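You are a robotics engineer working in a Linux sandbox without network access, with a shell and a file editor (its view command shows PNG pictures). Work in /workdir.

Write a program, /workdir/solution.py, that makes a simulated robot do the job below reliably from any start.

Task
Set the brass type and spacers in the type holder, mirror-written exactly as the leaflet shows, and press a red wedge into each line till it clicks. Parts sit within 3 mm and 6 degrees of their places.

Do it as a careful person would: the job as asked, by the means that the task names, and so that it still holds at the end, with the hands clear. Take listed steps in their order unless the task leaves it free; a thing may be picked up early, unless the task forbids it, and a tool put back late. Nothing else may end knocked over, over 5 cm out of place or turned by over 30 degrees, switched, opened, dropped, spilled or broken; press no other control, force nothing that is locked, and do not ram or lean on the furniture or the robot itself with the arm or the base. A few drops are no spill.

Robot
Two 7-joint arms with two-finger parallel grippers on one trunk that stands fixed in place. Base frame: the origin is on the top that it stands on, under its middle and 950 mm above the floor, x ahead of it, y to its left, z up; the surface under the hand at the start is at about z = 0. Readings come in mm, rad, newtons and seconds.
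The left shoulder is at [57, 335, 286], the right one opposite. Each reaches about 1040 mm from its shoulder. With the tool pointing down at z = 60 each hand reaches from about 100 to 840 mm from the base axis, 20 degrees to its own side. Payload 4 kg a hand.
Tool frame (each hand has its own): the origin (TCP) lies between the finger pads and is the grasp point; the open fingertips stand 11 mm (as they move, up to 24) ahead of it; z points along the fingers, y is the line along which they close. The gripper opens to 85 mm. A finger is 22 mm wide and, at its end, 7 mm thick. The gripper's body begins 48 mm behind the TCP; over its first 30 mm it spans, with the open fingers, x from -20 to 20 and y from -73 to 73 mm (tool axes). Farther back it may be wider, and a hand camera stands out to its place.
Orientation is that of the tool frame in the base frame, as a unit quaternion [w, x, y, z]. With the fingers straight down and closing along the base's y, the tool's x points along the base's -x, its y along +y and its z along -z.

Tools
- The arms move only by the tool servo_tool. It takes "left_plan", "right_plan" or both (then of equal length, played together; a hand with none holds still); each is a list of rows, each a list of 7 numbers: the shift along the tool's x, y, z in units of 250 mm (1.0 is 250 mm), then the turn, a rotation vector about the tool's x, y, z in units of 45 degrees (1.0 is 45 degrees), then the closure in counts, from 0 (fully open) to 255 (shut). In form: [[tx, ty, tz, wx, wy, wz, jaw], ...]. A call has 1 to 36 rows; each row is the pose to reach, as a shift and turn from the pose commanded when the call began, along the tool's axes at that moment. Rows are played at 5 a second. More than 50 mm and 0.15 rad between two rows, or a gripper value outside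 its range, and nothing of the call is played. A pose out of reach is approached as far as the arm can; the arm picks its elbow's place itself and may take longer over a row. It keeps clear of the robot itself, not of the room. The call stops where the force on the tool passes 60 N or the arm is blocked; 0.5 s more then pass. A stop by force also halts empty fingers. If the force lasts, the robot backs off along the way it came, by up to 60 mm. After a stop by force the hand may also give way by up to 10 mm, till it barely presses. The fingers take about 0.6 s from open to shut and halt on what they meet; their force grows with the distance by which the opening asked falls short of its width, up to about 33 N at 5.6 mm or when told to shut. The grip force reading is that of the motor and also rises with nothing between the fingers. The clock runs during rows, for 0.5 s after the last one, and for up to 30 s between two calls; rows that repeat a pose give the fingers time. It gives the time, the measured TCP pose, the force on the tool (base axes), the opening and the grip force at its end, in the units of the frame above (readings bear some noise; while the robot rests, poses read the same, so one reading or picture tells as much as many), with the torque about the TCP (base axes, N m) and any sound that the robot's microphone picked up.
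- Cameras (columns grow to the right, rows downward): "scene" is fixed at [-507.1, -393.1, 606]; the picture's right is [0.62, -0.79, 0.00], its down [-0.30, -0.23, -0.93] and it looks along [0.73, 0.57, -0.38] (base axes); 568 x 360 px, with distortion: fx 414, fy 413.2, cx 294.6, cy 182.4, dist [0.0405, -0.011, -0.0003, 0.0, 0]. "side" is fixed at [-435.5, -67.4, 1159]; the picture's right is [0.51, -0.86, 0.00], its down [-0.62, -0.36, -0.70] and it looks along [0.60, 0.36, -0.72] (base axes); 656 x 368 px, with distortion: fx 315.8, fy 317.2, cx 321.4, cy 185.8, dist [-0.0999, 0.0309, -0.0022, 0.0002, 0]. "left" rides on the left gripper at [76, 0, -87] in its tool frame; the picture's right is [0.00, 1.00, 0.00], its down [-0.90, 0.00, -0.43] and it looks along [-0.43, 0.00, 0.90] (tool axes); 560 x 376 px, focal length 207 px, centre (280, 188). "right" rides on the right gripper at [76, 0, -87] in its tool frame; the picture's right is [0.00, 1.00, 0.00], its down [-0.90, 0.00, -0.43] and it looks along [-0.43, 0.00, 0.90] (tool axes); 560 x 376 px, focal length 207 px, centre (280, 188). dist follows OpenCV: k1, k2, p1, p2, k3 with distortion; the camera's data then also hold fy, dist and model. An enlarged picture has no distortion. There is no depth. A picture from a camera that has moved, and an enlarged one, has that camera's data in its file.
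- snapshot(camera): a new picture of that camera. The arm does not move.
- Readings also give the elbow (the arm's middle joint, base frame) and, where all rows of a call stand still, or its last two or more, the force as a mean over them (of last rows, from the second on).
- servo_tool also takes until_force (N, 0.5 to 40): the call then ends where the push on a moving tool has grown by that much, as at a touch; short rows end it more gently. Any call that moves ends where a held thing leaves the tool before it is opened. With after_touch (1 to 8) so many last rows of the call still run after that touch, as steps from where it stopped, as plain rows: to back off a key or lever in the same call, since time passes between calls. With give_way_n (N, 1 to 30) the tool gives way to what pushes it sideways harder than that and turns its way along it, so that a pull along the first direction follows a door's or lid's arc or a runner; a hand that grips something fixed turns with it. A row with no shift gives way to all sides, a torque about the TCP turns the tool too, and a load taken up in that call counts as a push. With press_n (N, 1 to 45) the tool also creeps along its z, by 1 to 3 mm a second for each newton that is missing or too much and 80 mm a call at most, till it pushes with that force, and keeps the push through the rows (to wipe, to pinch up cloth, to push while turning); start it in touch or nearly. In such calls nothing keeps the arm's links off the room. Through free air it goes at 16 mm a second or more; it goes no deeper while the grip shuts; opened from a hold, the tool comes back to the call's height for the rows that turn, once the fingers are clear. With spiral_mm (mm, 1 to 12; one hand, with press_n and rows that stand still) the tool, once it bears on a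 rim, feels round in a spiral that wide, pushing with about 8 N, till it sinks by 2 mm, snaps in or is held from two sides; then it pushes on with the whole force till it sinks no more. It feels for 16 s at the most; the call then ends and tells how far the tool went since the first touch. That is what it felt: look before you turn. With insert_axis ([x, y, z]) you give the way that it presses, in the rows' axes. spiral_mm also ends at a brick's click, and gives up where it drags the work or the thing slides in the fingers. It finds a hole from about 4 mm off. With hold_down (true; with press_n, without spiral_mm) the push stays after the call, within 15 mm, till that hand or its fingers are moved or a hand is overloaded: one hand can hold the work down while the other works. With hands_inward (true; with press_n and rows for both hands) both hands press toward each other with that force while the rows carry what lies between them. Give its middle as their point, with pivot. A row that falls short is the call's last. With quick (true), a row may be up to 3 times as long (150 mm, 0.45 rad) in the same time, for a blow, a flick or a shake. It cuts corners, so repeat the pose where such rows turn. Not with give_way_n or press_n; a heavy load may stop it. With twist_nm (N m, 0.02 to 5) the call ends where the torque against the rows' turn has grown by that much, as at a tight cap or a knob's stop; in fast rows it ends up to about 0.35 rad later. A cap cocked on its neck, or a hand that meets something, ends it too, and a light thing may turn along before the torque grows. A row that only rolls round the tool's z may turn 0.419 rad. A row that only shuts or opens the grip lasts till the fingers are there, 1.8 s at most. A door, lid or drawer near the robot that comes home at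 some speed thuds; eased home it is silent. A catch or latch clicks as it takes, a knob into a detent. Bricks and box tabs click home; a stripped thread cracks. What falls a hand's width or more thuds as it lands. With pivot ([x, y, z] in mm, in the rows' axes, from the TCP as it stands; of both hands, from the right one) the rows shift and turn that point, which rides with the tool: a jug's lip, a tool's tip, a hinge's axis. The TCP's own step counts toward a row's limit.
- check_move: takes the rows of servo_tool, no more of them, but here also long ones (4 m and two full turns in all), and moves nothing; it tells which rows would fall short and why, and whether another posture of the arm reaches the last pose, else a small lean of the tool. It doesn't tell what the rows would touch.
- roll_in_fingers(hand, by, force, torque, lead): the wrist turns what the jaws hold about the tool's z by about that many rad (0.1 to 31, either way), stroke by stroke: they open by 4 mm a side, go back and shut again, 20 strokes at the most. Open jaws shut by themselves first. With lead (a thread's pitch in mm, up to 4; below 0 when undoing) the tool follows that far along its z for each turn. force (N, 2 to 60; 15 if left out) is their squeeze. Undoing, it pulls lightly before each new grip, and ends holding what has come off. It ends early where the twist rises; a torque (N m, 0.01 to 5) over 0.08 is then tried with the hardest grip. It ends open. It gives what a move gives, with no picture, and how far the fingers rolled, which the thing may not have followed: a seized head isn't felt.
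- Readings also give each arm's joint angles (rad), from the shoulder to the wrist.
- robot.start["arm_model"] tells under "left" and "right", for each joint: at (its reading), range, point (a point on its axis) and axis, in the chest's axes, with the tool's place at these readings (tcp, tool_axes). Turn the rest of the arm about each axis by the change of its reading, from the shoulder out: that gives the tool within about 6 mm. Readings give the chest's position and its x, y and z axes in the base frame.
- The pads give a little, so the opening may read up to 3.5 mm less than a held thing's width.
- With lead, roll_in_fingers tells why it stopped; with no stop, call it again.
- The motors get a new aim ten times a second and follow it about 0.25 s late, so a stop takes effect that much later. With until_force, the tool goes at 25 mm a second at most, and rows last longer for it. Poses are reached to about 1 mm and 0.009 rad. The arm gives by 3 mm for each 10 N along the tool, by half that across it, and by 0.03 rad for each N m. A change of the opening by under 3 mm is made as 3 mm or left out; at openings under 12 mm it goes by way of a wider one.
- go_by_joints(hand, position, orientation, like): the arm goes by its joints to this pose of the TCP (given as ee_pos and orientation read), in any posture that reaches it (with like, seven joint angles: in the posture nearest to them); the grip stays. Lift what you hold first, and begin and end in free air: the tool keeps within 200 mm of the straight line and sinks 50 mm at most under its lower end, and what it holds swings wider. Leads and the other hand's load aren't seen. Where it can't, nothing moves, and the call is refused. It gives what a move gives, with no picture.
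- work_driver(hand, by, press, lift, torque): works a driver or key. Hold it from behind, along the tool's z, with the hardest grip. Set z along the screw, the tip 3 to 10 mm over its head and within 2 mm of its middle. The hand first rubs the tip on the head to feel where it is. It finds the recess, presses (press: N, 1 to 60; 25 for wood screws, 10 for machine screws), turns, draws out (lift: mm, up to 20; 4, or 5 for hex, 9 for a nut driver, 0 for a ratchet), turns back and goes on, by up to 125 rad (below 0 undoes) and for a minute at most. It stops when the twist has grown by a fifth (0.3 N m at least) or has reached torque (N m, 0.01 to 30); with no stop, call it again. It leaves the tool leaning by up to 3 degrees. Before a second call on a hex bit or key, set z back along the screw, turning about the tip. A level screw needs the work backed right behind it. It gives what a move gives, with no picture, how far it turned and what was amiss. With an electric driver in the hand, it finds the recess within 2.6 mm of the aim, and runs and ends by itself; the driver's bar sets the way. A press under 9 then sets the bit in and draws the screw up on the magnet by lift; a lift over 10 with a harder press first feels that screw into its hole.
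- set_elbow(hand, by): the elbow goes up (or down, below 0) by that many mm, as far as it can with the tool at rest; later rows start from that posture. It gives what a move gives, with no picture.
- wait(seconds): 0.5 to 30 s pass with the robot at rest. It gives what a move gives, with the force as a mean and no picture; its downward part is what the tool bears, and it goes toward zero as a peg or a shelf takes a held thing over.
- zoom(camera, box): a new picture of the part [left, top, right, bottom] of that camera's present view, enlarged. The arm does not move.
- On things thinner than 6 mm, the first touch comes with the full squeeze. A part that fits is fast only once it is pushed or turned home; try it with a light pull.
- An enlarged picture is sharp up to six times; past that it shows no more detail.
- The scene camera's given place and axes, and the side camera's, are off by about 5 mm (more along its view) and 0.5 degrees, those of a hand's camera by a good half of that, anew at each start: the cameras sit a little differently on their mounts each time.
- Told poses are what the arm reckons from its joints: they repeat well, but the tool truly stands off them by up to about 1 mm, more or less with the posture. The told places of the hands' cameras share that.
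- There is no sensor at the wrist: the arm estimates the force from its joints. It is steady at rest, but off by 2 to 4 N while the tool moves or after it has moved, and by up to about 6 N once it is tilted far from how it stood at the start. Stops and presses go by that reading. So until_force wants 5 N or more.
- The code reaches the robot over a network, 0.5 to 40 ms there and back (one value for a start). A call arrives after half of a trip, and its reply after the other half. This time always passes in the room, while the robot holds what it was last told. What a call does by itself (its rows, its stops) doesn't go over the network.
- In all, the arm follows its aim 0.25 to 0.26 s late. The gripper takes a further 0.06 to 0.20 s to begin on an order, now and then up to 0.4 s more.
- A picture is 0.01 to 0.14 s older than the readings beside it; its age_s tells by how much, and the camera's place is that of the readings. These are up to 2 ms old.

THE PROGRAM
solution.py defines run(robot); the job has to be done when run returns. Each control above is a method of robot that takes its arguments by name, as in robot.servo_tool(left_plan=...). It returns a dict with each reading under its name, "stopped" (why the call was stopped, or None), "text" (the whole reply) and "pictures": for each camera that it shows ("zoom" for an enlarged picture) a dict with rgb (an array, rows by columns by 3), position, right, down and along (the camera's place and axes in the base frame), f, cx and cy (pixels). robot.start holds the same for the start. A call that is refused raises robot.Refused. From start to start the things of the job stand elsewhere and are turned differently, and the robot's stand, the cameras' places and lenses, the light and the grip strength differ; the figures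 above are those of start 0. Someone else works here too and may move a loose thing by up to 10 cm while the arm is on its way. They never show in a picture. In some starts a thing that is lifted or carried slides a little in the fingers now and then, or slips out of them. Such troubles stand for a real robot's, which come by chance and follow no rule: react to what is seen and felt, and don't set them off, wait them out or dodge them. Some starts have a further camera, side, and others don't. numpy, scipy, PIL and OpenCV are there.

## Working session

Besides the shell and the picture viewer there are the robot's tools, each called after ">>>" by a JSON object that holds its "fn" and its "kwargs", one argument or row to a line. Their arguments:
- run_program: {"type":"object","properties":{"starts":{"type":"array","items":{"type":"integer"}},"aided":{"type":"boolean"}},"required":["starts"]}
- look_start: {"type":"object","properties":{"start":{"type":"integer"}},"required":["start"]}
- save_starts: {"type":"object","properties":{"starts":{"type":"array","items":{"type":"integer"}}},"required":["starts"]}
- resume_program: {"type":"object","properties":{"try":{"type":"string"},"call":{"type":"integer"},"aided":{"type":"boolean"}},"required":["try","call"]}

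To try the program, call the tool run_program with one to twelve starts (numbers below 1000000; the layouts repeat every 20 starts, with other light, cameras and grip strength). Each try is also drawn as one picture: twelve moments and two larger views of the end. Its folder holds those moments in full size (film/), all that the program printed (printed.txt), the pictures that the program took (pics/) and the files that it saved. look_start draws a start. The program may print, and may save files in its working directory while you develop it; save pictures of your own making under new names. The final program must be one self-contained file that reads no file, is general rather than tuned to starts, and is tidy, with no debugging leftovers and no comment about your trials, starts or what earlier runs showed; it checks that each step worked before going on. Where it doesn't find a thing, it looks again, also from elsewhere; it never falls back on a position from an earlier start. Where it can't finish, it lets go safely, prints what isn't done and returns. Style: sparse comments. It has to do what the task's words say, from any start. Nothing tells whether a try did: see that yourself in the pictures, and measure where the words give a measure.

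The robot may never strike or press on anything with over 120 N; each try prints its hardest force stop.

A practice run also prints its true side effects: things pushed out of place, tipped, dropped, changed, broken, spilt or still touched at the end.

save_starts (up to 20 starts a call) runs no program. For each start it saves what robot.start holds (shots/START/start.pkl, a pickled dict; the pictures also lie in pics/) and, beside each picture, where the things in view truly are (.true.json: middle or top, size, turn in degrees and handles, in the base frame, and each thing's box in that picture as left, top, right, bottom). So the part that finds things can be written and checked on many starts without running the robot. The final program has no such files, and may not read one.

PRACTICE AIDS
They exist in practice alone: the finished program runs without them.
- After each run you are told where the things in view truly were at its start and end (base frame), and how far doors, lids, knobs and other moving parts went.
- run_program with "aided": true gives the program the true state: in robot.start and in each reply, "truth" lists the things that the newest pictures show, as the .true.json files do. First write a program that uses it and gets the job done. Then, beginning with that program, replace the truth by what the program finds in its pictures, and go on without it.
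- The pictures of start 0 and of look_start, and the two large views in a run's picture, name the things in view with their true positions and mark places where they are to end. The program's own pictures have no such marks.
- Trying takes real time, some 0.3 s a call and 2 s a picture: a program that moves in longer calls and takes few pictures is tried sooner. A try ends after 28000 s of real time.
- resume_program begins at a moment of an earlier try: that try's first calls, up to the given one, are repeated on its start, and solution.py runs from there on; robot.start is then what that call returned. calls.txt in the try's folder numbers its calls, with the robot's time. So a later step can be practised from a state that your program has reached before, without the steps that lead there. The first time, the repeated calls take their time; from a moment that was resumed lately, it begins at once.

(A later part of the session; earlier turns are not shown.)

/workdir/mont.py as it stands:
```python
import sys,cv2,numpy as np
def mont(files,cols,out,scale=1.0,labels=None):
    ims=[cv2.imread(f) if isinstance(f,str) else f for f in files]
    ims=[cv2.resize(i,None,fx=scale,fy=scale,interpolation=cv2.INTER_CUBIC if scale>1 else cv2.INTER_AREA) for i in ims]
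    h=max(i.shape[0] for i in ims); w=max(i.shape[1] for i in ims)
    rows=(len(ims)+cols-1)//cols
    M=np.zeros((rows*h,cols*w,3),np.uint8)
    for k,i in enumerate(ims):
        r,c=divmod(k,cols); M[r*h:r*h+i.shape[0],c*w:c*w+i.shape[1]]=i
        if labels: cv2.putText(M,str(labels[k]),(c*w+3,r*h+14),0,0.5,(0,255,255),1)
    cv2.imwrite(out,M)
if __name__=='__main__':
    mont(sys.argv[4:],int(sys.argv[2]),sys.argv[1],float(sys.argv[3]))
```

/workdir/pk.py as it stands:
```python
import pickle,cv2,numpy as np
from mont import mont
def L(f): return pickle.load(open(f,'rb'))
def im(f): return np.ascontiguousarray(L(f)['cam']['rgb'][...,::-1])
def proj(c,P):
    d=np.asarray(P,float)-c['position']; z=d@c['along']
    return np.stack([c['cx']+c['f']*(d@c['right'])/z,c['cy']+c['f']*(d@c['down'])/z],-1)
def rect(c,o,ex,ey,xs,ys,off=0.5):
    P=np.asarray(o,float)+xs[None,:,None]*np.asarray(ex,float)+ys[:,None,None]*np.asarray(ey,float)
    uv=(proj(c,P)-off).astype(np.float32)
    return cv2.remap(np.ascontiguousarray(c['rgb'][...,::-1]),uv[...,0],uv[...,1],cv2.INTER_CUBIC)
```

```bash
cd /workdir; cat dev/p4.py
```

```text
# ---------------------------------------------------------------- planning

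FLIP = np.diag([1.0, -1.0, -1.0])


class Grip:
    """A hand pose in a piece's frame; the fingers close along the y of the axes and come from their z."""

    def __init__(self, shape, axes, corner, depth, tilt, cost=0.0, spare=8.0):
        half, lean = np.abs(axes.T) @ shape.half, FLIP @ about(EY, tilt)
        lowest = [corner, 0, half[2] - depth]
        hand = Pose(lowest - 11 * lean[:, 0] * (1 if tilt <= 0 else -1), lean)
        face = hand.inv()(grid(*[np.linspace(-0.95, 0.95, 20)] * 2).reshape(-1, 3)[:, [0, 2, 1]] * half)
        pad = (np.abs(face[:, 0]) < 11) & (face[:, 2] < 0)
        self.area = 4 * half[0] * half[2] * pad.mean()
        off_middle = abs(hand(face[pad])[:, 0].mean()) if pad.any() else 0
        self.hand, self.width = Pose(R=axes) * hand, np.ptp(shape.corners @ axes[:, 1])
        self.gap = self.width + spare
        self.cost = cost + 400 / (min(self.area, 170) + 1) + 0.03 * depth + 0.3 * off_middle + 0.12 * abs(tilt) + 8 - spare


def setting_grips(shape):
    """Grips that leave the side toward the line's last piece free."""
    for tilt in (0, -8, -15, 10):
        for depth in (9.5, 8, 6.5):
            edge = min(11, shape.half[0] - 1.2 - (depth + 1) * np.tan(np.radians(max(0, -tilt))))
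            for spare in (8, 5):
                yield Grip(shape, np.eye(3), edge - (tilt > 0) * 22 * np.cos(np.radians(tilt)), depth, tilt, spare=spare)


def free_grips(shape, axes, tilts, cost=0.0):
    x, _, z = np.abs(axes.T) @ shape.half
    for tilt in tilts:
        side = 1 if tilt <= 0 else -1
        for corner in np.arange(x - 4, 24, 4) if abs(tilt) < 25 else x - np.arange(0, 9, 2):
            for depth in 2 * z - np.arange(2, 2 * z - 4, 2.5):
                for spare in (9, 5):
                    grip = Grip(shape, axes, side * corner, depth, tilt, cost + 6 * abs(axes[2, 1]), spare)
                    if grip.area > 35:
                        yield grip


def axes_for(up):
    return [Q for Q in QUARTER_TURNS if Q[:, 2] @ up > 0.9]


def turning_grips(shape, up):
    """Grips that can bring a lying piece a quarter turn nearer to standing, each with the new up."""
    for axes in axes_for(up):
        for side, tilts in ((1, (-35, -40)), (-1, (50, 55))):
            new_up = side * axes[:, 0]
            if new_up[2] > 0.9 or up[2] < -0.9 and abs(new_up[0]) > 0.9:
                yield from ((grip, new_up) for grip in free_grips(shape, axes, tilts))


def distances(hand, gap, points, load=()):
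    boxes = [*hand_boxes(gap), *load]
    centres, halves = np.array([pose.p for pose, _ in boxes]), np.array([half for _, half in boxes])
    margin = np.where(centres[:, 2] < -24, 3.0, 0.0)
    local = hand.inv()(points)
    local = local[(np.abs(local[:, :2]) < [125, 100]).all(1)]
    lowest = (hand(centres)[:, 2] - halves @ np.abs(hand.R[2]) - 2 * margin).min()
    return ((np.abs(local[:, None] - centres) - halves).max(2) - margin).min(1), lowest


class Scene:
    """What is known to stand on the table, and the moves that it leaves room for."""

    STAGES = (125, 15), (125, -30), (125, 55), (95, -5), (150, -5), (95, 40), (150, 35)

    def __init__(self, arm):
        self.arm, self.holder, self.anchor = arm, None, None
        self.loose, self.lines = [], ([], [])
        self.clutter, self.tall = np.zeros((2, 0, 3))

    @property
    def placed(self):
        return [Piece(piece.shape, self.holder.pose * piece.pose) for line in self.lines for piece in line]

    @property
    def fixed_boxes(self):
        return [thing.box for thing in (self.holder, *self.placed)]

    def note_clutter(self, points, ways, covered):
        """Keeps the edge points of the tray, the stamps and whatever else is no known piece."""
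        keep = outside(points, [p.box for p in self.loose], 2.5) & (points[:, 2] > 9)
        keep &= outside(points, [(self.holder.pose, HOLDER.half + [10, 5, 70])], 0)
        low, raised = points[keep & (points[:, 2] < 17)], keep & (points[:, 2] > 17)
        high = points[raised][corners_in(points[raised], ways[raised]) > 3]
        high = high[outside(high, [(p.pose, p.shape.half + 7) for p in self.loose], 3)]
        high = high[cKDTree(high).query_ball_point(high, 16, return_length=True) > 25]
        tall, clutter = high[high[:, 2] > 42] + 12 * EZ, np.vstack([low * [1, 1, 0] + 12 * EZ, high])
        self.tall, self.clutter = (np.unique(np.round(np.vstack([old[~covered(old)], new]) / 2) * 2, axis=0)
                                   for old, new in ((self.tall, tall), (self.clutter, clutter)))

    def solids(self, without=None):
        things = [self.holder, *self.placed, *(p for p in self.loose if p is not without)]
        return np.vstack([self.tall] + [thing.pose(thing.shape.skin) for thing in things])

    def among_tall_things(self, hand):
        """Whether the wrist or the camera leaves the open space over the holder and the tray."""
        spots = hand([[0, 0, -130], [0, 0, -380], [60, 0, -130]]) - [*self.anchor, 0]
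        low, high = np.minimum(spots[:, 2], 300), spots[:, 2] > 330
        inside = (np.abs(spots[:, 0]) < 175 + 0.1 * low) & (spots[:, 1] < 65 + 0.2 * low) & (spots[:, 1] > -400 - 0.3 * low)
        return not (inside | high).all()

    def risk(self, pose, grip, solids, floor=0.0):
        """The cost of having the open hand round a piece at this pose."""
        hand = pose * grip.hand
        if not (self.arm.reaches(hand) and self.arm.reaches(hand.moved(45 * EZ))):
            return np.inf
        gaps, lowest = distances(hand, grip.gap, solids)
        room = gaps.min(initial=9)
        if room < 0.3 or lowest < floor + 1.2:
            return np.inf
        return (3 * max(0, 3 - room) + max(0, floor + 4 - lowest) + 1.5 * (distances(hand, grip.gap, self.clutter)[0] < 1).sum()
                + 0.2 * max(0, abs(self.arm.twist(hand) - 180) - 140) + 40 * self.among_tall_things(hand))

    def slot(self, shape, line):
        """Where the line's next piece goes, in the holder's frame."""
        last = self.lines[line][-1:]
        start = last[0].pose.p[0] - last[0].shape.half[0] if last else HOLDER.END
        x = (start - HOLDER.END) / 2 if shape.name == "wedge" else start - shape.half[0]
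        return Pose([x, HOLDER.LANES[line], HOLDER.FLOOR + shape.half[2]])

    def slack(self, line):
        """By how much the line could be pushed together."""
        pieces = self.lines[line]
        free = HOLDER.END - sum(2 * piece.shape.half[0] for piece in pieces)
        return max(0.0, free - pieces[-1].pose.p[0] + pieces[-1].shape.half[0]) if pieces else 0.0

    def stages(self, shape, up, usable, solids):
        """Free places on the table for a piece with this side up, each with the cost of going on from there."""
        axes = axes_for(up)[0]
        onward = usable if up[2] > 0.9 else [grip for grip, _ in turning_grips(shape, up)]
        nominal = Pose([0, 0, np.abs(up) @ shape.half + RELIEF * (up[2] < -0.9 and bool(shape.glyph))], axes.T)
        onward = sorted((g for g in onward if distances(nominal * g.hand, g.gap, solids[:0])[1] > 1.5), key=lambda g: g.cost)[:2]
        things, found = np.vstack([solids, self.clutter])[:, :2], []
        spots = [spot for spot in self.anchor + self.STAGES if np.linalg.norm(things - spot, axis=1).min() > 30]
        for k, spot in enumerate(spots[:3]):
            for yaw in range(0, 360, 15):
                pose = Pose([*spot, 0], about(EZ, yaw)) * nominal
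                found.append((k + min((self.risk(pose, grip, solids) for grip in onward), default=np.inf), pose))
        return sorted((f for f in found if f[0] < np.inf), key=lambda f: f[0])

    def plan(self, piece, line):
        """The next move for a piece: a grip, and a place on the table or None for its slot."""
        shape, solids = piece.shape, self.solids(piece)
        slot = self.holder.pose * self.slot(shape, line)
        usable = [grip for grip in setting_grips(shape) if self.arm.reaches(slot * grip.hand, 3)
                  and not self.among_tall_things(slot * grip.hand)]
        options = []
        for twin in shape.twins:
            pose = piece.pose * Pose(R=twin)
            up = pose.R.T @ squared(pose.R)[:, 2]
            if up[2] > 0.9:
                options += [(grip.cost, pose, grip, None) for grip in usable]
            else:
                options += [(25 + grip.cost + 50 * (up[2] < -0.9), pose, grip, new_up) for grip, new_up in turning_grips(shape, up)]
            if twin is shape.twins[0]:
                options += [(45 + 15 * (up[2] < 0.9) + 50 * (up[2] < -0.9) + grip.cost, pose, grip, up) for axes in axes_for(up)
                            for grip in free_grips(shape, axes, (0, -15, 15, -28, 28))]
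        stages, best = {}, (np.inf, None, None, None)
        for cost, pose, grip, up in sorted(options, key=lambda option: option[0]):
            if cost >= best[0]:
                break
            cost += self.risk(pose, grip, solids, max(0.0, piece.corners[:, 2].min()))
            if cost < best[0] and up is None:
                best = cost, pose, grip, None
            elif cost < best[0]:
                key = tuple(np.round(up))
                if key not in stages:
                    stages[key] = self.stages(shape, np.round(up), usable, solids)
                for onward, goal in stages[key]:
                    if cost + onward >= best[0]:
                        break
                    total = cost + onward + self.risk(goal, grip, solids)
                    if total < best[0]:
                        best = total, pose, grip, goal
        log('plan', piece.name, best[0], best[2] and (sp(best[2].hand), round(best[2].area), best[2].gap), best[3] and sp(best[3]))
        return best[1:]
```

```bash
cd /workdir; cat dev/p5.py dev/dbg.py dev/e5.py
```

```text
# ---------------------------------------------------------------- the job

class GiveUp(Exception):
    pass


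class Mishap(Exception):
    """A piece was not where it should be; carries the place to look for it."""


def around(centre, x, y, heights=(0, 30)):
    return np.vstack([rectangle(-x, x, -y, y, z) for z in heights]) + [centre[0], centre[1], 0]


def cube(centre, half):
    return around(centre, half, half, (centre[2] - half / 2, centre[2] + half / 2))


class Job:
    HOME_YAW, LOOK_HEIGHT, SURVEY_HEIGHT = 90.0, 105.0, 165.0
    TILES = (-70, -165), (-70, -325), (115, -325), (115, -165), (115, -5)
    OUTER_TILES = (-70, -5), (-70, 100), (115, 100), (115, -440), (-70, -440)

    def __init__(self, robot):
        self.robot, self.arm = robot, Arm(robot, "left")
        self.scene, self.held = Scene(self.arm), None

    # Getting about

    def clear_the_way(self):
        other = Arm(self.robot, "right")
        for arm in (other, self.arm):
            arm.move(Pose([*arm.pose.p[:2], max(arm.pose.p[2], 340)], arm.pose.R))
        other.move(hand_at([250, -470, 400], -130))

    def travel(self, goal, gap=None, rest=2):
        """Goes to the goal at the lowest height that clears everything on the way."""
        arm, scene = self.arm, self.scene
        load = [(Pose(self.held.pose.p), np.abs(self.held.pose.R) @ self.held.shape.half)] if self.held else []
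        things = np.vstack([scene.solids(), scene.clutter]) if scene.holder else np.zeros((0, 3))
        width = max(arm.gap, gap or 0)
        for height in np.arange(max(arm.pose.p[2], goal.p[2], 45), 999, 10):
            ways = [Pose([*pose.p[:2], height], pose.R) for pose in (arm.pose, goal)]
            checks = (distances(pose, width, things, load) for pose in arm.path(ways, 15, ways[0]))
            if all(min(gaps.min(initial=99), lowest - 20) > 8 for gaps, lowest in checks):
                break
        if height > arm.pose.p[2] + 3 and gap is not None:
            arm.move(ways[0])
        ways = [way for way, end in zip(ways, (arm.pose, goal)) if height > end.p[2] + 3 for _ in range(2)]
        if not (self.carry if self.held else arm.move)(*ways, goal, gap=gap, rest=rest):
            raise GiveUp("the arm was stopped on its way: " + arm.reply["stopped"])

    def lookout(self, p, yaw):
        """A pose near p, at its height, that the arm can take and that keeps off the tall things."""
        p, anchor = np.array(p, float), self.scene.anchor
        if p[2] < 320:
            p[:2] = np.clip(p[:2], anchor + [-170, -400], anchor + [140, 20])
        for _ in range(100):
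            way = (p - self.arm.shoulder) * [1, 1, 0]
            twist = (yaw - bearing(way)) % 360
            pose = hand_at(p, yaw + np.clip(twist, 25, 335) - twist)
            if self.arm.reaches(pose, 8):
                break
            p += 5 * (unit(unit(way) - EY) if np.linalg.norm(way) < 400 else -unit(way))
        return pose

    def look(self, points, eye, height, yaw=HOME_YAW):
        """A view of the points with the camera above eye and the fingertips at this height."""
        goal = self.lookout([*(eye[:2] + 76 * about(EZ, yaw)[:2, 0]), height], yaw)
        self.travel(goal, gap=None if self.held else 85)
        return self.arm.picture(points)

    # Finding things

    def find_holder(self):
        scene = self.scene
        for eye in ([330, 110], [330, -60], [430, 250], [250, 280], [480, 0]):
            view = self.look(around(np.add(eye, [0, 90]), 220, 220), np.array(eye), 330)
            likeness, pose = spot_holder(view, np.add(eye, [0, 90]), (150, 170), [*scene.lines[0], *scene.lines[1]])
            log('holder', likeness, pose.p, pose.yaw)
            if likeness > 0.6:
                scene.holder = Piece(HOLDER, pose).fit([view], (4, 3, 2), play=RESTING)
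                scene.anchor = pose.p[:2] if scene.anchor is None else scene.anchor
                return
        raise GiveUp("the type holder was not found")

    def calibrate_camera(self):
        self.arm.raise_elbow()
        holder, views = self.scene.holder, []
        for yaw, height, side in ((30, 200, 50), (120, 200, -50), (210, 200, 50), (290, 200, -40),
                                  (270, 90, 0), (180, 90, 0), (90, 90, 0), (20, 90, 0)):
            eye = holder.pose.p - 25 * EY + about(EZ, yaw) @ [-55, side, 0]
            views.append(self.look(holder.pose(rectangle(-100, 100, -48, 48, HOLDER.TOP)), eye, height, yaw))
        self.arm.mount = calibrate(views, holder)
        rib = holder.pose(grid(np.arange(-70, 70, 2), np.arange(-8, 9), HOLDER.TOP))
        self.arm.balance = 125 / np.mean([view.sample(view.rgb, rib) for view in views[:4]], (0, 1, 2))
        log('mount', sp(self.arm.mount), 'holder', sp(holder.pose), 'match', holder.match, 'bal', self.arm.balance)

    def scan(self, centre, half, height, spread):
        """Four views of a patch from its own corners."""
        R, x = about(EZ, self.HOME_YAW), self.scene.anchor[0]
        middle = np.array([np.clip(centre[0], x - 170 + spread, x + 140 - spread), centre[1], 0])
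        near = half[1] - 0.27 * (height + 85)
        return [self.look(around(centre, *half), middle + R @ [-near - back * spread, side * spread, 0], height)
                for back, side in ((0, -0.8), (1.2, -1), (1.4, 0.8), (0.2, 1))]

    def survey(self, tiles, on_holder=False):
        """Notes afresh what lies on these tiles of the table."""
        scene, half = self.scene, np.array([112, 90])
        tiles = scene.anchor + tiles
        views = [view for tile in tiles for view in self.scan(tile, half, self.SURVEY_HEIGHT, 70)]
        keep('survey%04d' % _count[0], dict(views=pack(views), anchor=scene.anchor, holder=(scene.holder.pose.p, scene.holder.pose.R)))
        found, (points, ways) = find_pieces(views, (tiles.max(0) + tiles.min(0)) / 2, np.ptp(tiles, axis=0) / 2 + half, scene.fixed_boxes)
        covered = lambda p: (np.abs(p[..., None, :2] - tiles) < half - 10).all(-1).any(-1)
        for piece in found:
            piece.sure = piece.standing and piece.score > 70
            log('  found', show(piece))
        scene.loose = apart(found + [piece for piece in scene.loose if not covered(piece.pose.p)])
        scene.note_clutter(points, ways, covered)

    def examine(self, spot):
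        """Looks closely at a spot and notes afresh what lies there."""
        scene = self.scene
        here = lambda piece: np.linalg.norm(piece.pose.p[:2] - spot[:2]) < 13
        views = self.scan(spot, (34, 28), self.LOOK_HEIGHT, 65)
        scene.loose = [piece for piece in scene.loose if not here(piece)]
        screens = scene.fixed_boxes + [piece.box for piece in scene.loose if piece.sure]
        for piece in find_pieces(views, spot[:2], (30, 30), screens)[0]:
            if piece.shape.glyph and abs(piece.pose.R[2, 2]) < 0.72 and piece.score > 30:
                log('  first', show(piece))
                facing = unit(piece.pose.R[:, 2] * [1, 1, 0])
                piece.views.append(self.look(cube(piece.pose.p, 25), piece.pose.p + 160 * facing, 90, bearing(-facing)))
                piece = identify(piece.fit(piece.views, (1.0, 0.6), screens), piece.views, screens)
            piece.sure = piece.score > 20
            log('  examined', show(piece))
            if piece.sure:
                scene.loose = [other for other in scene.loose if overlap(piece.box, other.box) < 2] + [piece]
        keep('near%04d' % _count[0], dict(views=pack(views), spot=spot))

    def find(self, name, last_seen):
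        """A piece of this name whose pose is known; looks ever farther afield for it."""
        scene = self.scene
        searches = [[spot[:2] - scene.anchor] for spot in last_seen] + [self.TILES, self.OUTER_TILES]
        for _ in range(30):
            named = sorted((p for p in scene.loose if p.name == name), key=lambda p: (not p.sure, not p.upright, -p.score))
            unsure = [p for p in scene.loose if not p.sure and p.shape.colour == SHAPES[name].colour]
            if named and named[0].sure:
                return named[0]
            if named or unsure:
                self.examine((named + unsure)[0].pose.p)
            elif searches:
                self.survey(searches.pop(0))
            else:
                break
        raise GiveUp(f"no {name} was found")

    # Handling pieces

    def check_grip(self):
        if self.arm.gap < np.ptp(self.held.corners[:, 1]) - 4.5:
            log('LOST', self.held.name, self.arm.gap, self.arm.pose.p, self.arm.reply['stopped'])
            self.held = None
            raise Mishap(self.arm.pose.p)

    def carry(self, *goals, **options):
        done = self.arm.move(*goals, **options)
        if not done:
            self.arm.move(rest=2)
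        self.check_grip()
        return done

    def pick(self, piece, grip):
        arm, scene = self.arm, self.scene
        hand = piece.pose * grip.hand
        up = unit(EZ - hand.R[2, 1] * hand.R[:, 1])
        clear = (piece.corners @ up).max() - hand.p @ up + 11 * abs(hand.R[:, 0] @ up)
        self.travel(hand.moved((clear + 14) * up), gap=grip.gap)
        view = arm.picture(cube(piece.pose.p, 22))
        others = [other.box for other in (scene.holder, *scene.loose) if other is not piece]
        seen = Piece(piece.shape, piece.pose).fit([view], (3, 2, 1.2, 0.8, 0.6), others, RESTING)
        log('hover', show(seen), 'shift', seen.pose.p - piece.pose.p, wrap(seen.pose.yaw - piece.pose.yaw))
        piece.sure = False
        if seen.match < 0.38:
            raise Mishap(piece.pose.p)
        hand = seen.pose * grip.hand
        arm.move(hand.moved((clear + 3) * up))
        arm.move(hand, until_force=8)
        miss = hand.inv()(arm.pose.p)
        if np.linalg.norm(miss) < 3:
            arm.move(gap=0)
        log('closed', arm.gap, grip.width, miss, arm.force)
        if not -4 < arm.gap - grip.width < 1.5:
            arm.move(gap=grip.gap)
            arm.move(arm.aim.moved((clear + 14) * up))
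            raise Mishap(piece.pose.p)
        self.held = Piece(piece.shape, (grip.hand * Pose(miss * [1, 0, 1])).inv())
        scene.loose.remove(piece)
        self.carry(arm.aim.moved((clear + 14) * up))

    def check_hold(self, points=()):
        """A view of the held piece, which also tells where it sits in the fingers now."""
        arm = self.arm
        expected = arm.pose * self.held.pose
        view = arm.picture(np.vstack([cube(expected.p, 20), *points]))
        seen = Piece(self.held.shape, expected).fit([view], (3, 2, 1.2, 0.8, 0.6), play=PINCHED, axes=arm.pose.R)
        slide, ray = seen.pose.p - expected.p, unit(expected.p - view.pose.p)
        log('hold', seen.match, sp(expected.inv() * seen.pose), 'across', np.linalg.norm(np.cross(slide, ray)), 'gap', arm.gap)
        if np.linalg.norm(np.cross(slide, ray)) < 1.2:
            seen.pose = seen.pose.moved(-(slide @ ray) * ray)
        if seen.match > 0.4:
            self.held.pose = arm.pose.inv() * seen.pose
        view.screens.append(seen.box)
        return view

    def release(self, rise):
        arm = self.arm
        piece, self.held = Piece(self.held.shape, arm.pose * self.held.pose), None
        arm.move(gap=np.ptp(piece.corners @ arm.pose.R[:, 1]) + 7)
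        arm.move(arm.aim.moved(rise * EZ), rest=1)
        return piece

    def put_down(self, goal):
        arm = self.arm
        self.travel(goal.moved(14 * EZ) * self.held.pose.inv())
        self.check_hold()
        hand = goal * self.held.pose.inv()
        self.carry(hand.moved(5 * EZ))
        self.carry(hand.moved(-0.3 * EZ), until_force=6, step=2)
        log('put', arm.pose.p - hand.p, arm.force)
        piece = self.release(30)
        view = arm.picture(cube(piece.pose.p, 22))
        piece.pose = goal
        piece.fit([view], (3, 2, 1.2, 0.8, 0.6), play=RESTING)
        piece.sure = piece.match > 0.5
        log('staged', show(piece), 'shift', piece.pose.p - goal.p)
        self.scene.loose.append(piece)

    def track_holder(self, view):
        """Refits the holder; tells whether it was still about where it had been."""
        scene = self.scene
        seen = Piece(HOLDER, scene.holder.pose).fit([view], (3, 2, 1.2, 0.8, 0.6), [p.box for p in scene.placed], RESTING)
        log('channel', seen.match, sp(scene.holder.pose.inv() * seen.pose))
        if seen.match > 0.55:
            scene.holder = seen
        return seen.match > 0.55

    def beside(self, slot):
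        return self.scene.holder.pose(around([slot.p[0], slot.p[1] / 3], 45, 40, [HOLDER.TOP]))

    def insert(self, line):
        arm, scene, shape = self.arm, self.scene, self.held.shape
        slot, wedge = scene.slot(shape, line), shape.name == "wedge"
        hand = lambda x, y, z: scene.holder.pose * slot.moved([x, y, z]) * self.held.pose.inv()
        back = 0 if wedge else 4
        for side in (0, 0, 0.7, -0.7, 1.4, -1.4):
            self.travel(hand(-back, 0, 28))
            if not self.track_holder(self.check_hold([self.beside(slot)])):
                self.find_holder()
                continue
            self.carry(hand(-back, side, 25))
            self.carry(hand(-back, side, 0.2), until_force=7, step=5)
            height = (arm.pose.p - hand(0, 0, 0).p)[2]
            log('lowered', hand(-back, 0, 0).inv()(arm.pose.p), arm.force, arm.reply['stopped'])
            if height < (6 if wedge else 3):
                break
            self.carry(arm.aim.moved(12 * EZ))
        else:
            raise GiveUp(f"the {shape.name} would not go into its line")
        if not wedge:
            self.carry(hand(scene.slack(line) + 0.5, side / 2, height + 0.2), step=2.5)
            log('slid', scene.slack(line), hand(0, 0, 0).inv()(arm.pose.p), arm.force)
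        grip = self.held.pose.inv()
        self.release(28)
        if wedge:
            self.press_wedge(slot, grip)
        view = arm.picture(self.beside(slot))
        view.screens.append((scene.holder.pose * slot, shape.half))
        self.track_holder(view)
        view.screens.pop()
        piece = Piece(shape, scene.holder.pose * slot).fit([view], (3, 2, 1.2, 0.8, 0.6), scene.fixed_boxes, RESTING)
        log('SET', shape.name, piece.match, sp(slot.inv() * scene.holder.pose.inv() * piece.pose))
        scene.lines[line].append(Piece(shape, Pose([(scene.holder.pose.inv() * piece.pose).p[0], *slot.p[1:]])))

    def press_wedge(self, slot, grip):
        arm = self.arm
        corner = 2 if grip.R[2, 0] < -0.05 else 5
        hand = self.scene.holder.pose * slot * Pose([corner, 0, SHAPES["wedge"].half[2]] - 11 * grip.R[:, 0], grip.R)
        arm.move(hand.moved(12 * EZ), gap=0, rest=2)
        arm.move(hand.moved(-2 * EZ), until_force=6)
        log('touch', arm.pose.p - hand.p, arm.force)
        for force in (15, 30, 45):
            arm.move(press_n=force, rest=5)
            log('press', force, arm.pose.p - hand.p, arm.force, arm.reply['stopped'])
            if "click" in arm.reply["text"]:
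                break
        arm.move(hand.moved(20 * EZ), gap=28, rest=1)

    def set_piece(self, name, line):
        last_seen = []
        for _ in range(10):
            piece = self.find(name, last_seen)
            piece.pose, grip, goal = self.scene.plan(piece, line)
            if grip is None:
                raise GiveUp(f"the {name} lies where the fingers can't take it")
            try:
                self.pick(piece, grip)
                if goal is None:
                    return self.insert(line)
                self.put_down(goal)
            except Mishap as mishap:
                log('MISHAP', mishap.args)
                last_seen = list(mishap.args)
        raise GiveUp(f"the {name} could not be set")


import pickle as _pickle, time as _time, traceback as _tb
np.set_printoptions(precision=2, suppress=True, linewidth=250)
_log = open('log.txt', 'a'); _t0 = _time.time(); _count = [0]
def log(*a):
    _log.write('[%d %.0f] ' % (_count[0], _time.time() - _t0) + ' '.join('%.2f' % b if isinstance(b, (float, np.floating)) else str(b) for b in a) + '\n'); _log.flush()
def keep(name, thing):
    _pickle.dump(thing, open(name + '.pkl', 'wb'))
def pack(views):
    return [v.raw for v in views]
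_view_init = View.__init__
def _init(self, picture, mount, balance=1.0):
    _view_init(self, picture, mount, balance); self.raw = dict(picture=picture, mount=(mount.p, mount.R), balance=balance, call=_count[0])
View.__init__ = _init
_picture = Arm.picture
def _pic(self, points):
    v = _picture(self, points); v.raw.update(screens=[(p.p, p.R, h) for p, h in v.screens], hand=(self.pose.p, self.pose.R), gap=self.gap)
    keep('view%04d' % _count[0], v.raw); return v
Arm.picture = _pic
class Spy:
    def __init__(self, robot):
        self._r = robot; self.start = dict(robot.start); self.Refused = robot.Refused
        if 'left' not in self.start.get('pictures', {}):
            r = robot.snapshot(camera='left'); _count[0] += 1
            self.start['pictures'] = dict(left=r['pictures']['left'], right=r['pictures']['left'])
            if 'left_ee_pos' not in self.start: self.start.update({k: v for k, v in robot.wait(seconds=0.5).items() if k != 'pictures'}); _count[0] += 1
    def __getattr__(self, name):
        def call(**kw):
            _count[0] += 1; r = getattr(self._r, name)(**kw)
            if 'left_ee_pos' in r:
                odd = [l for l in r['text'].split('\n') if not l.startswith(('left_', 'right_', 'chest', 'head pan', 'clock', 'truth', 'left joints', 'right joints')) and 'joints allow' not in l]
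                with open('moves.txt', 'a') as f: f.write(f"{_count[0]} {name} {len(kw.get('left_plan', []))} t {r['clock']} p {r['left_ee_pos']} F {r['left_ft_force']} w {r['left_grip_width']} j {r['left_joint angles']} el {r['left_elbow']} {odd or ''}\n")
                if odd and name == 'servo_tool' and not any('as much as was asked' in l for l in odd): log('TEXT', odd)
            return r
        return call

def show(p): return f'{p.name} sc {p.score:.0f} m {p.match:.2f} at {np.round(p.pose.p,1)} up {np.round(p.pose.R[2],1)} lean {p.lean:.0f} low {p.corners[:,2].min():.1f} yaw {wrap(p.pose.yaw):.0f}'
def sp(P): return f'{np.round(P.p,2)} {np.round(np.degrees(turn_of(P.R)),1)}'
def save_state(job, tag):
    S = job.scene; f = lambda p: (p.name, p.pose.p, p.pose.R, p.score, p.match, p.sure)
    keep('state_%s_%04d' % (tag, _count[0]), dict(call=_count[0], mount=(job.arm.mount.p, job.arm.mount.R), balance=job.arm.balance, jaw=job.arm.jaw, anchor=S.anchor,
         holder=(S.holder.pose.p, S.holder.pose.R), loose=[f(p) for p in S.loose], lines=[[f(p) for p in l] for l in S.lines], clutter=S.clutter, tall=S.tall,
         lens={k: job.arm.lens[k] for k in ('rgb', 'f', 'cx', 'cy')}))
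def load_state(job, d):
    def g(t):
        p = Piece(SHAPES[t[0]], Pose(t[1], t[2])); p.score, p.match, p.sure = t[3:]; return p
    S = job.scene; _count[0] += d['call']; job.arm.mount = Pose(*d['mount']); job.arm.balance = d['balance']; job.arm.jaw = d['jaw']; S.anchor = d['anchor']
    S.holder = Piece(HOLDER, Pose(*d['holder'])); S.loose = [g(t) for t in d['loose']]; S.lines = tuple([g(t) for t in l] for l in d['lines']); S.clutter, S.tall = d['clutter'], d['tall']
def run(robot):
    job=Job(Spy(robot))
    try:
        job.clear_the_way(); job.find_holder(); job.calibrate_camera(); job.survey(job.TILES); save_state(job,'start')
        for line,names in enumerate(LINES):
            for n in names:
                log('=====',n); job.set_piece(n,line); save_state(job,n)
        job.look(around(job.scene.holder.pose.p,60,100),job.scene.holder.pose.p-50*EY,110)
    except Exception: log(_tb.format_exc())
```

```bash
cd /workdir; cat lib.py t_find.py jt.py sm.sh; ls runs | tail -30; ls runs/011_start19 | head -40; ls runs/011_start19 | wc -l
```

```text
import sys,pickle,time,glob,os
os.environ['OPENBLAS_NUM_THREADS']='1'
for f in('p0','p1','p2','p3','p4','p5'):
    if os.path.exists(f'/workdir/dev/{f}.py'): exec(compile(open(f'/workdir/dev/{f}.py').read(),f'dev/{f}.py','exec'))
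from mont import mont
cv2.setNumThreads(1)
np.set_printoptions(precision=2,suppress=True,linewidth=220)
def L(f): return pickle.load(open(f,'rb'))
def log(*a): print(*['%.2f'%b if isinstance(b,(float,np.floating)) else b for b in a])
def unpack(raw,mount=None,balance=None):
    if isinstance(raw,list): return [unpack(r,mount,balance) for r in raw]
    v=View(raw['picture'],mount or Pose(*raw['mount']),raw['balance'] if balance is None else balance); v.raw=raw
    v.screens=[(Pose(p,R),h) for p,R,h in raw.get('screens',[])]; return v
def draw(v,things=(),boxes=(),k=1,col=(0,255,0)):
    I=np.ascontiguousarray(v.raw['picture']['rgb'][...,::-1]); I=cv2.resize(I,None,fx=k,fy=k,interpolation=cv2.INTER_CUBIC)
    for t in things:
        p=t.pose(t.shape.outline(t.pose.inv()(v.pose.p))[0]); p=p[v.sees(p)]
        for u in (v.pixels(p)+.5)*k-.5: cv2.circle(I,tuple(np.int32(u*16)),10,col,-1,cv2.LINE_AA,4)
    for P,h in boxes:
        c=P(np.vstack([rectangle(-h[0],h[0],-h[1],h[1],z) for z in(-h[2],h[2])])); u=np.int32((v.pixels(c)+.5)*k)
        for a,b in [(i,(i+1)%4) for i in range(4)]+[(4+i,4+(i+1)%4) for i in range(4)]+[(i,i+4) for i in range(4)]: cv2.line(I,tuple(u[a]),tuple(u[b]),(255,255,0),1)
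    return I
def show(p): return f'{p.name:5s} sc {p.score:4.0f} m {p.match:.2f} at {np.round(p.pose.p,1)} up {np.round(p.pose.R[2],1)} lean {p.lean:.0f} low {p.corners[:,2].min():.1f} yaw {wrap(p.pose.yaw):.0f}'
def sp(P): return f'{np.round(P.p,2)} {np.round(np.degrees(turn_of(P.R)),1)}'
def state(f):
    d=L(f); g=lambda t: (lambda p:(setattr(p,'score',t[3]),setattr(p,'match',t[4]),setattr(p,'sure',t[5]),p)[-1])(Piece(SHAPES[t[0]],Pose(t[1],t[2])))
    arm=Arm.__new__(Arm); arm.sign=1; arm.shoulder=np.array([57.,335,286])
    S=Scene(arm); S.anchor=d['anchor']; S.holder=Piece(HOLDER,Pose(*d['holder'])); S.loose=[g(t) for t in d['loose']]; S.lines=tuple([g(t) for t in l] for l in d['lines']); S.clutter,S.tall=d['clutter'],d['tall']; return S
def view(d,n): return unpack(L(f'{d}/view{n:04d}.pkl'))
import lib
from lib import *
from pk import L as L0
from collections import Counter
NEED=Counter([n for l in LINES for n in l]+list(SPARES))
def load(d):
    if os.path.exists(d+'/survey.pkl'):
        s=L(d+'/survey.pkl'); M=None
        if d.endswith('007_start2'):
            V=unpack(L(d+'/cal.pkl'),Pose()); H=Piece(HOLDER,Pose(*s['holder'])); M=calibrate(V,H)
        else: H=Piece(HOLDER,Pose(*s['holder']))
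        return unpack(s['views'],M),H,L(d+'/truth.pkl')
    mp,mR,hp,hR=L('mounts.pkl')[d]; M=Pose(mp,mR)
    c0=L0(f'{d}/cal0.pkl'); v=View(c0['cam'],M); g=v.sample(v.rgb,Pose(hp,hR)(grid(np.arange(-70,70,2),np.arange(-8,8),25))).mean((0,1)); bal=125/g
    pics=[L0(f) for f in sorted(glob.glob(f'{d}/t?_?.pkl'))]
    views=[View(p['cam'],M,bal) for p in pics]
    for v,p in zip(views,pics): v.raw=dict(picture=p['cam'])
    return views,Piece(HOLDER,Pose(hp,hR)),list({(t['name'],tuple(t['centre'])):t for p in pics for t in p['truth']}.values())
def tname(t): return t['name'].split()[-1].upper() if 'letter' in t['name'] else t['name'].split()[0]
def one(d):
    views,H,truth=load(d); tr=[t for t in truth if 'holder' not in t['name']]; o=[]
    lib.log=lambda *a: o.append('     '+' '.join(map(str,a))) if V else None
    t=time.time(); P,cl=find_pieces(views,H.pose.p[:2]+[0,-240],(160,170),[H.box]); o.insert(0,f'{d} {time.time()-t:.0f}s')
    pickle.dump(([(p.name,p.pose.p,p.pose.R,p.score,p.match) for p in P],cl),open('v/found_'+d.split('/')[-1]+'.pkl','wb'))
    for p in P:
        m=[t for t in tr if np.linalg.norm(np.array(t['centre'][:2])-p.pose.p[:2])<6]; s=show(p)
        if m:
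            t=m[0]; tr.remove(t); n=tname(t)
            ok=n==p.name and abs(np.degrees(np.arccos(p.pose.R[2,2] if p.shape.glyph else abs(p.pose.R[2,2])))-t['tilt'])<6 and (t['tilt']>45 or abs(wrap((p.pose.yaw-t['yaw'])*(2 if n in('O','I','N','wide','thin') else 1)))<8)
            if ok and p.match>0.5 and t['tilt']<3: continue
            s+=f" | {'ok' if ok else 'BAD'} {n} tilt {t['tilt']}"
        elif p.match>0.58 and p.lean<4 and (p.upright or not p.shape.glyph): o[0]+=' '+p.name; continue
        o.append('   '+s)
    o+=[f"   MISSED {t['name']} {t['centre']} tilt {t['tilt']}" for t in tr]
    o[0]+='  short '+str(dict(NEED-Counter(p.name for p in P)))
    return '\n'.join(o)
V=len(sys.argv)>1
if __name__=='__main__':
    from multiprocessing import Pool
    for r in Pool(2).imap(one,sys.argv[1:] or sorted(glob.glob('runs/00[57]*'))): print(r)
import sys,re,numpy as np
def rows(d):
    for l in open(d+'/moves.txt'):
        m=re.match(r'(\d+) (\S+) (\d+) t (\S+) p (\[.*?\]) F (\[.*?\]) w (\S+) j (\[.*?\]) el (\[.*?\])',l)
        if m: yield int(m[1]),m[2],np.array(eval(m[5])),np.degrees(eval(m[8])),np.array(eval(m[9])),np.array(eval(m[6])),float(m[4])
if __name__=='__main__':
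    d=sys.argv[1]; a,b,s=map(int,sys.argv[2:5]); R=[r for r in rows(d) if a<=r[0]<=b]
    for r in R[::s]: print(r[0],r[1][:5],np.int32(r[2]),np.int32(r[3]),np.int32(r[4]))
#!/bin/bash
# compact trouble summary of runs
for d in "$@"; do echo "## $d"; grep -E "MISHAP|LOST|TEXT|GiveUp|Error|press |touch |holder " $d/log.txt | grep -v mount | cut -c1-${W:-190} | tail -${N:-12}; done
002_start0
003_start0
004_start0
004_start14
005_start1
005_start13
005_start15
005_start17
005_start18
005_start19
005_start2
005_start3
005_start4
005_start6
005_start8
005_start9
006_start3
007_start14
007_start2
008_start19
008_start3
009_start19
010_start19
011_start13
011_start14
011_start15
011_start19
011_start2
011_start8
calls.txt
film
film.png
log.txt
moves.txt
near0198.pkl
near0257.pkl
pics
printed.txt
solution.py
state_A_0119.pkl
state_B_0105.pkl
state_I_0147.pkl
state_M_0175.pkl
state_N_0133.pkl
state_O_0189.pkl
state_R_0091.pkl
state_S_0161.pkl
state_T_0297.pkl
state_U_0077.pkl
state_start_0063.pkl
state_wedge_0248.pkl
state_wide_0275.pkl
survey0063.pkl
view0005.pkl
view0008.pkl
view0010.pkl
view0012.pkl
view0014.pkl
view0016.pkl
view0018.pkl
view0020.pkl
view0022.pkl
view0025.pkl
view0027.pkl
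view0029.pkl
view0031.pkl
view0033.pkl
view0035.pkl
view0037.pkl
122
```

View /workdir/start0/pics/000_side.png

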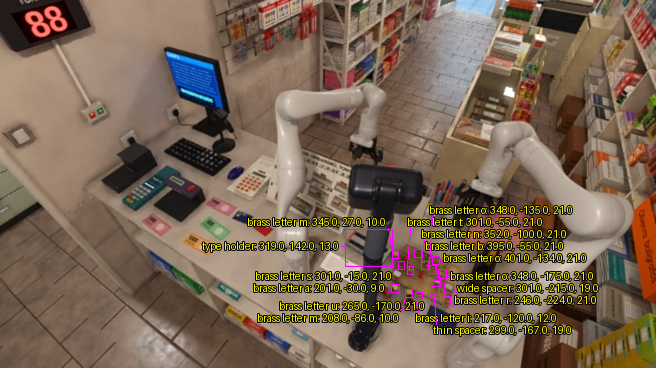

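```bash
cd /workdir; tail -45 runs/011_start19/log.txt | cut -c1-200; cat runs/011_start19/printed.txt | head -30; ls runs/011_start19/film; cat mont.py
```

```text
[283 847] hold 0.82 [-0.03  0.24  0.03] [-0.   0.1  0. ] across 0.24 gap 20.90
[283 847] channel 0.47 [ 0.    0.03 -0.  ] [-0.   0.  -0.2]
[285 855] holder 0.74 [298.  96.   0.] -92.00
[287 863] hold 0.81 [0.12 0.03 0.07] [-0.   0.1 -0. ] across 0.07 gap 20.90
[287 863] channel 0.53 [-0.01  0.76  0.  ] [-0.  -0.   0.4]
[289 871] holder 0.75 [298.  96.   0.] -92.00
[291 880] hold 0.80 [0.07 0.15 0.18] [-0.   0.1  0. ] across 0.16 gap 20.90
[291 880] channel 0.55 [-0.01  0.95  0.  ] [-0.  -0.   0.5]
[293 885] lowered [ 0.14 -0.35 -0.24] [-0.6 -0.1  2.9] None
[294 887] slid 0.00 [-2.33 -0.43  0.15] [-0.9  4.4  1.3]
[297 890] channel 0.47 [-0.  -0.1  0. ] [-0.  -0.  -0.4]
[297 890] SET T 0.76 [-1.18 -0.03 -0.  ] [ 0. -0.  0.]
[297 890] ===== O
[297 890] plan O 4.89 ('[-4.13  0.    4.28] [179.6   0.  -12.6]', 113, np.float64(29.0)) None
[299 895] hover O sc 161 m 0.77 at [ 216.4 -164.4   10.2] up [-0.  0.  1.] lean 0 low -0.6 yaw -77 shift [-0.01  1.16  0.  ] -0.73
[302 901] closed 20.90 21.00 [0.1  0.65 0.24] [0.2 0.2 3.8]
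[305 909] hold 0.83 [-0.01  0.26  0.23] [-0.1  0.3 -0. ] across 0.30 gap 20.90
[305 909] channel 0.40 [-0.   -0.31 -0.  ] [-0.   0.  -0.1]
[307 917] holder 0.74 [298.  96.   0.] -92.00
[309 925] hold 0.83 [ 0.26 -0.12  0.15] [-0. -0. -0.] across 0.16 gap 20.90
[309 925] channel 0.42 [-0.   0.9 -0. ] [0.  0.  0.1]
[311 932] holder 0.73 [298.  96.   0.] -92.00
[313 943] hold 0.84 [-0.35  0.04  0.39] [-0.  0. -0.] across 0.52 gap 20.90
[313 943] channel 0.45 [-0.01  0.96  0.  ] [-0.   0.   0.7]
[315 950] holder 0.74 [298.  96.   0.] -92.00
[317 961] hold 0.84 [ 0.22  0.03 -0.41] [-0.   0.1 -0. ] across 0.44 gap 20.90
[317 961] channel 0.44 [-0.    0.79 -0.  ] [0.  0.  0.1]
[319 969] holder 0.74 [298.  96.   0.] -92.00
[321 978] hold 0.84 [ 0.1  -0.03  0.04] [-0.   0.1 -0. ] across 0.06 gap 20.90
[321 978] channel 0.42 [-0.    0.71 -0.  ] [0.  0.  0.3]
[323 985] holder 0.74 [298.  96.   0.] -92.00
[325 994] hold 0.84 [0.09 0.23 0.2 ] [-0.  -0.1  0. ] across 0.24 gap 20.90
[325 994] channel 0.49 [-0.01  1.18 -0.  ] [0.  0.  0.7]
[327 1002] holder 0.73 [298.  96.   0.] -92.00
[327 1002] Traceback (most recent call last):
  File "solution.py", line 1334, in run
    log('=====',n); job.set_piece(n,line); save_state(job,n)
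                    ~~~~~~~~~~~~~^^^^^^^^
  File "solution.py", line 1273, in set_piece
    return self.insert(line)
           ~~~~~~~~~~~^^^^^^
  File "solution.py", line 1233, in insert
    raise GiveUp(f"the {shape.name} would not go into its line")
<run_path>.GiveUp: the O would not go into its line

00_0s.png
01_19s.png
02_43s.png
03_62s.png
04_116s.png
05_147s.png
06_175s.png
07_219s.png
08_258s.png
09_307s.png
10_385s.png
11_443s.png
import sys,cv2,numpy as np
def mont(files,cols,out,scale=1.0,labels=None):
    ims=[cv2.imread(f) if isinstance(f,str) else f for f in files]
    ims=[cv2.resize(i,None,fx=scale,fy=scale,interpolation=cv2.INTER_CUBIC if scale>1 else cv2.INTER_AREA) for i in ims]
    h=max(i.shape[0] for i in ims); w=max(i.shape[1] for i in ims)
    rows=(len(ims)+cols-1)//cols
    M=np.zeros((rows*h,cols*w,3),np.uint8)
    for k,i in enumerate(ims):
        r,c=divmod(k,cols); M[r*h:r*h+i.shape[0],c*w:c*w+i.shape[1]]=i
        if labels: cv2.putText(M,str(labels[k]),(c*w+3,r*h+14),0,0.5,(0,255,255),1)
    cv2.imwrite(out,M)
if __name__=='__main__':
    mont(sys.argv[4:],int(sys.argv[2]),sys.argv[1],float(sys.argv[3]))
```

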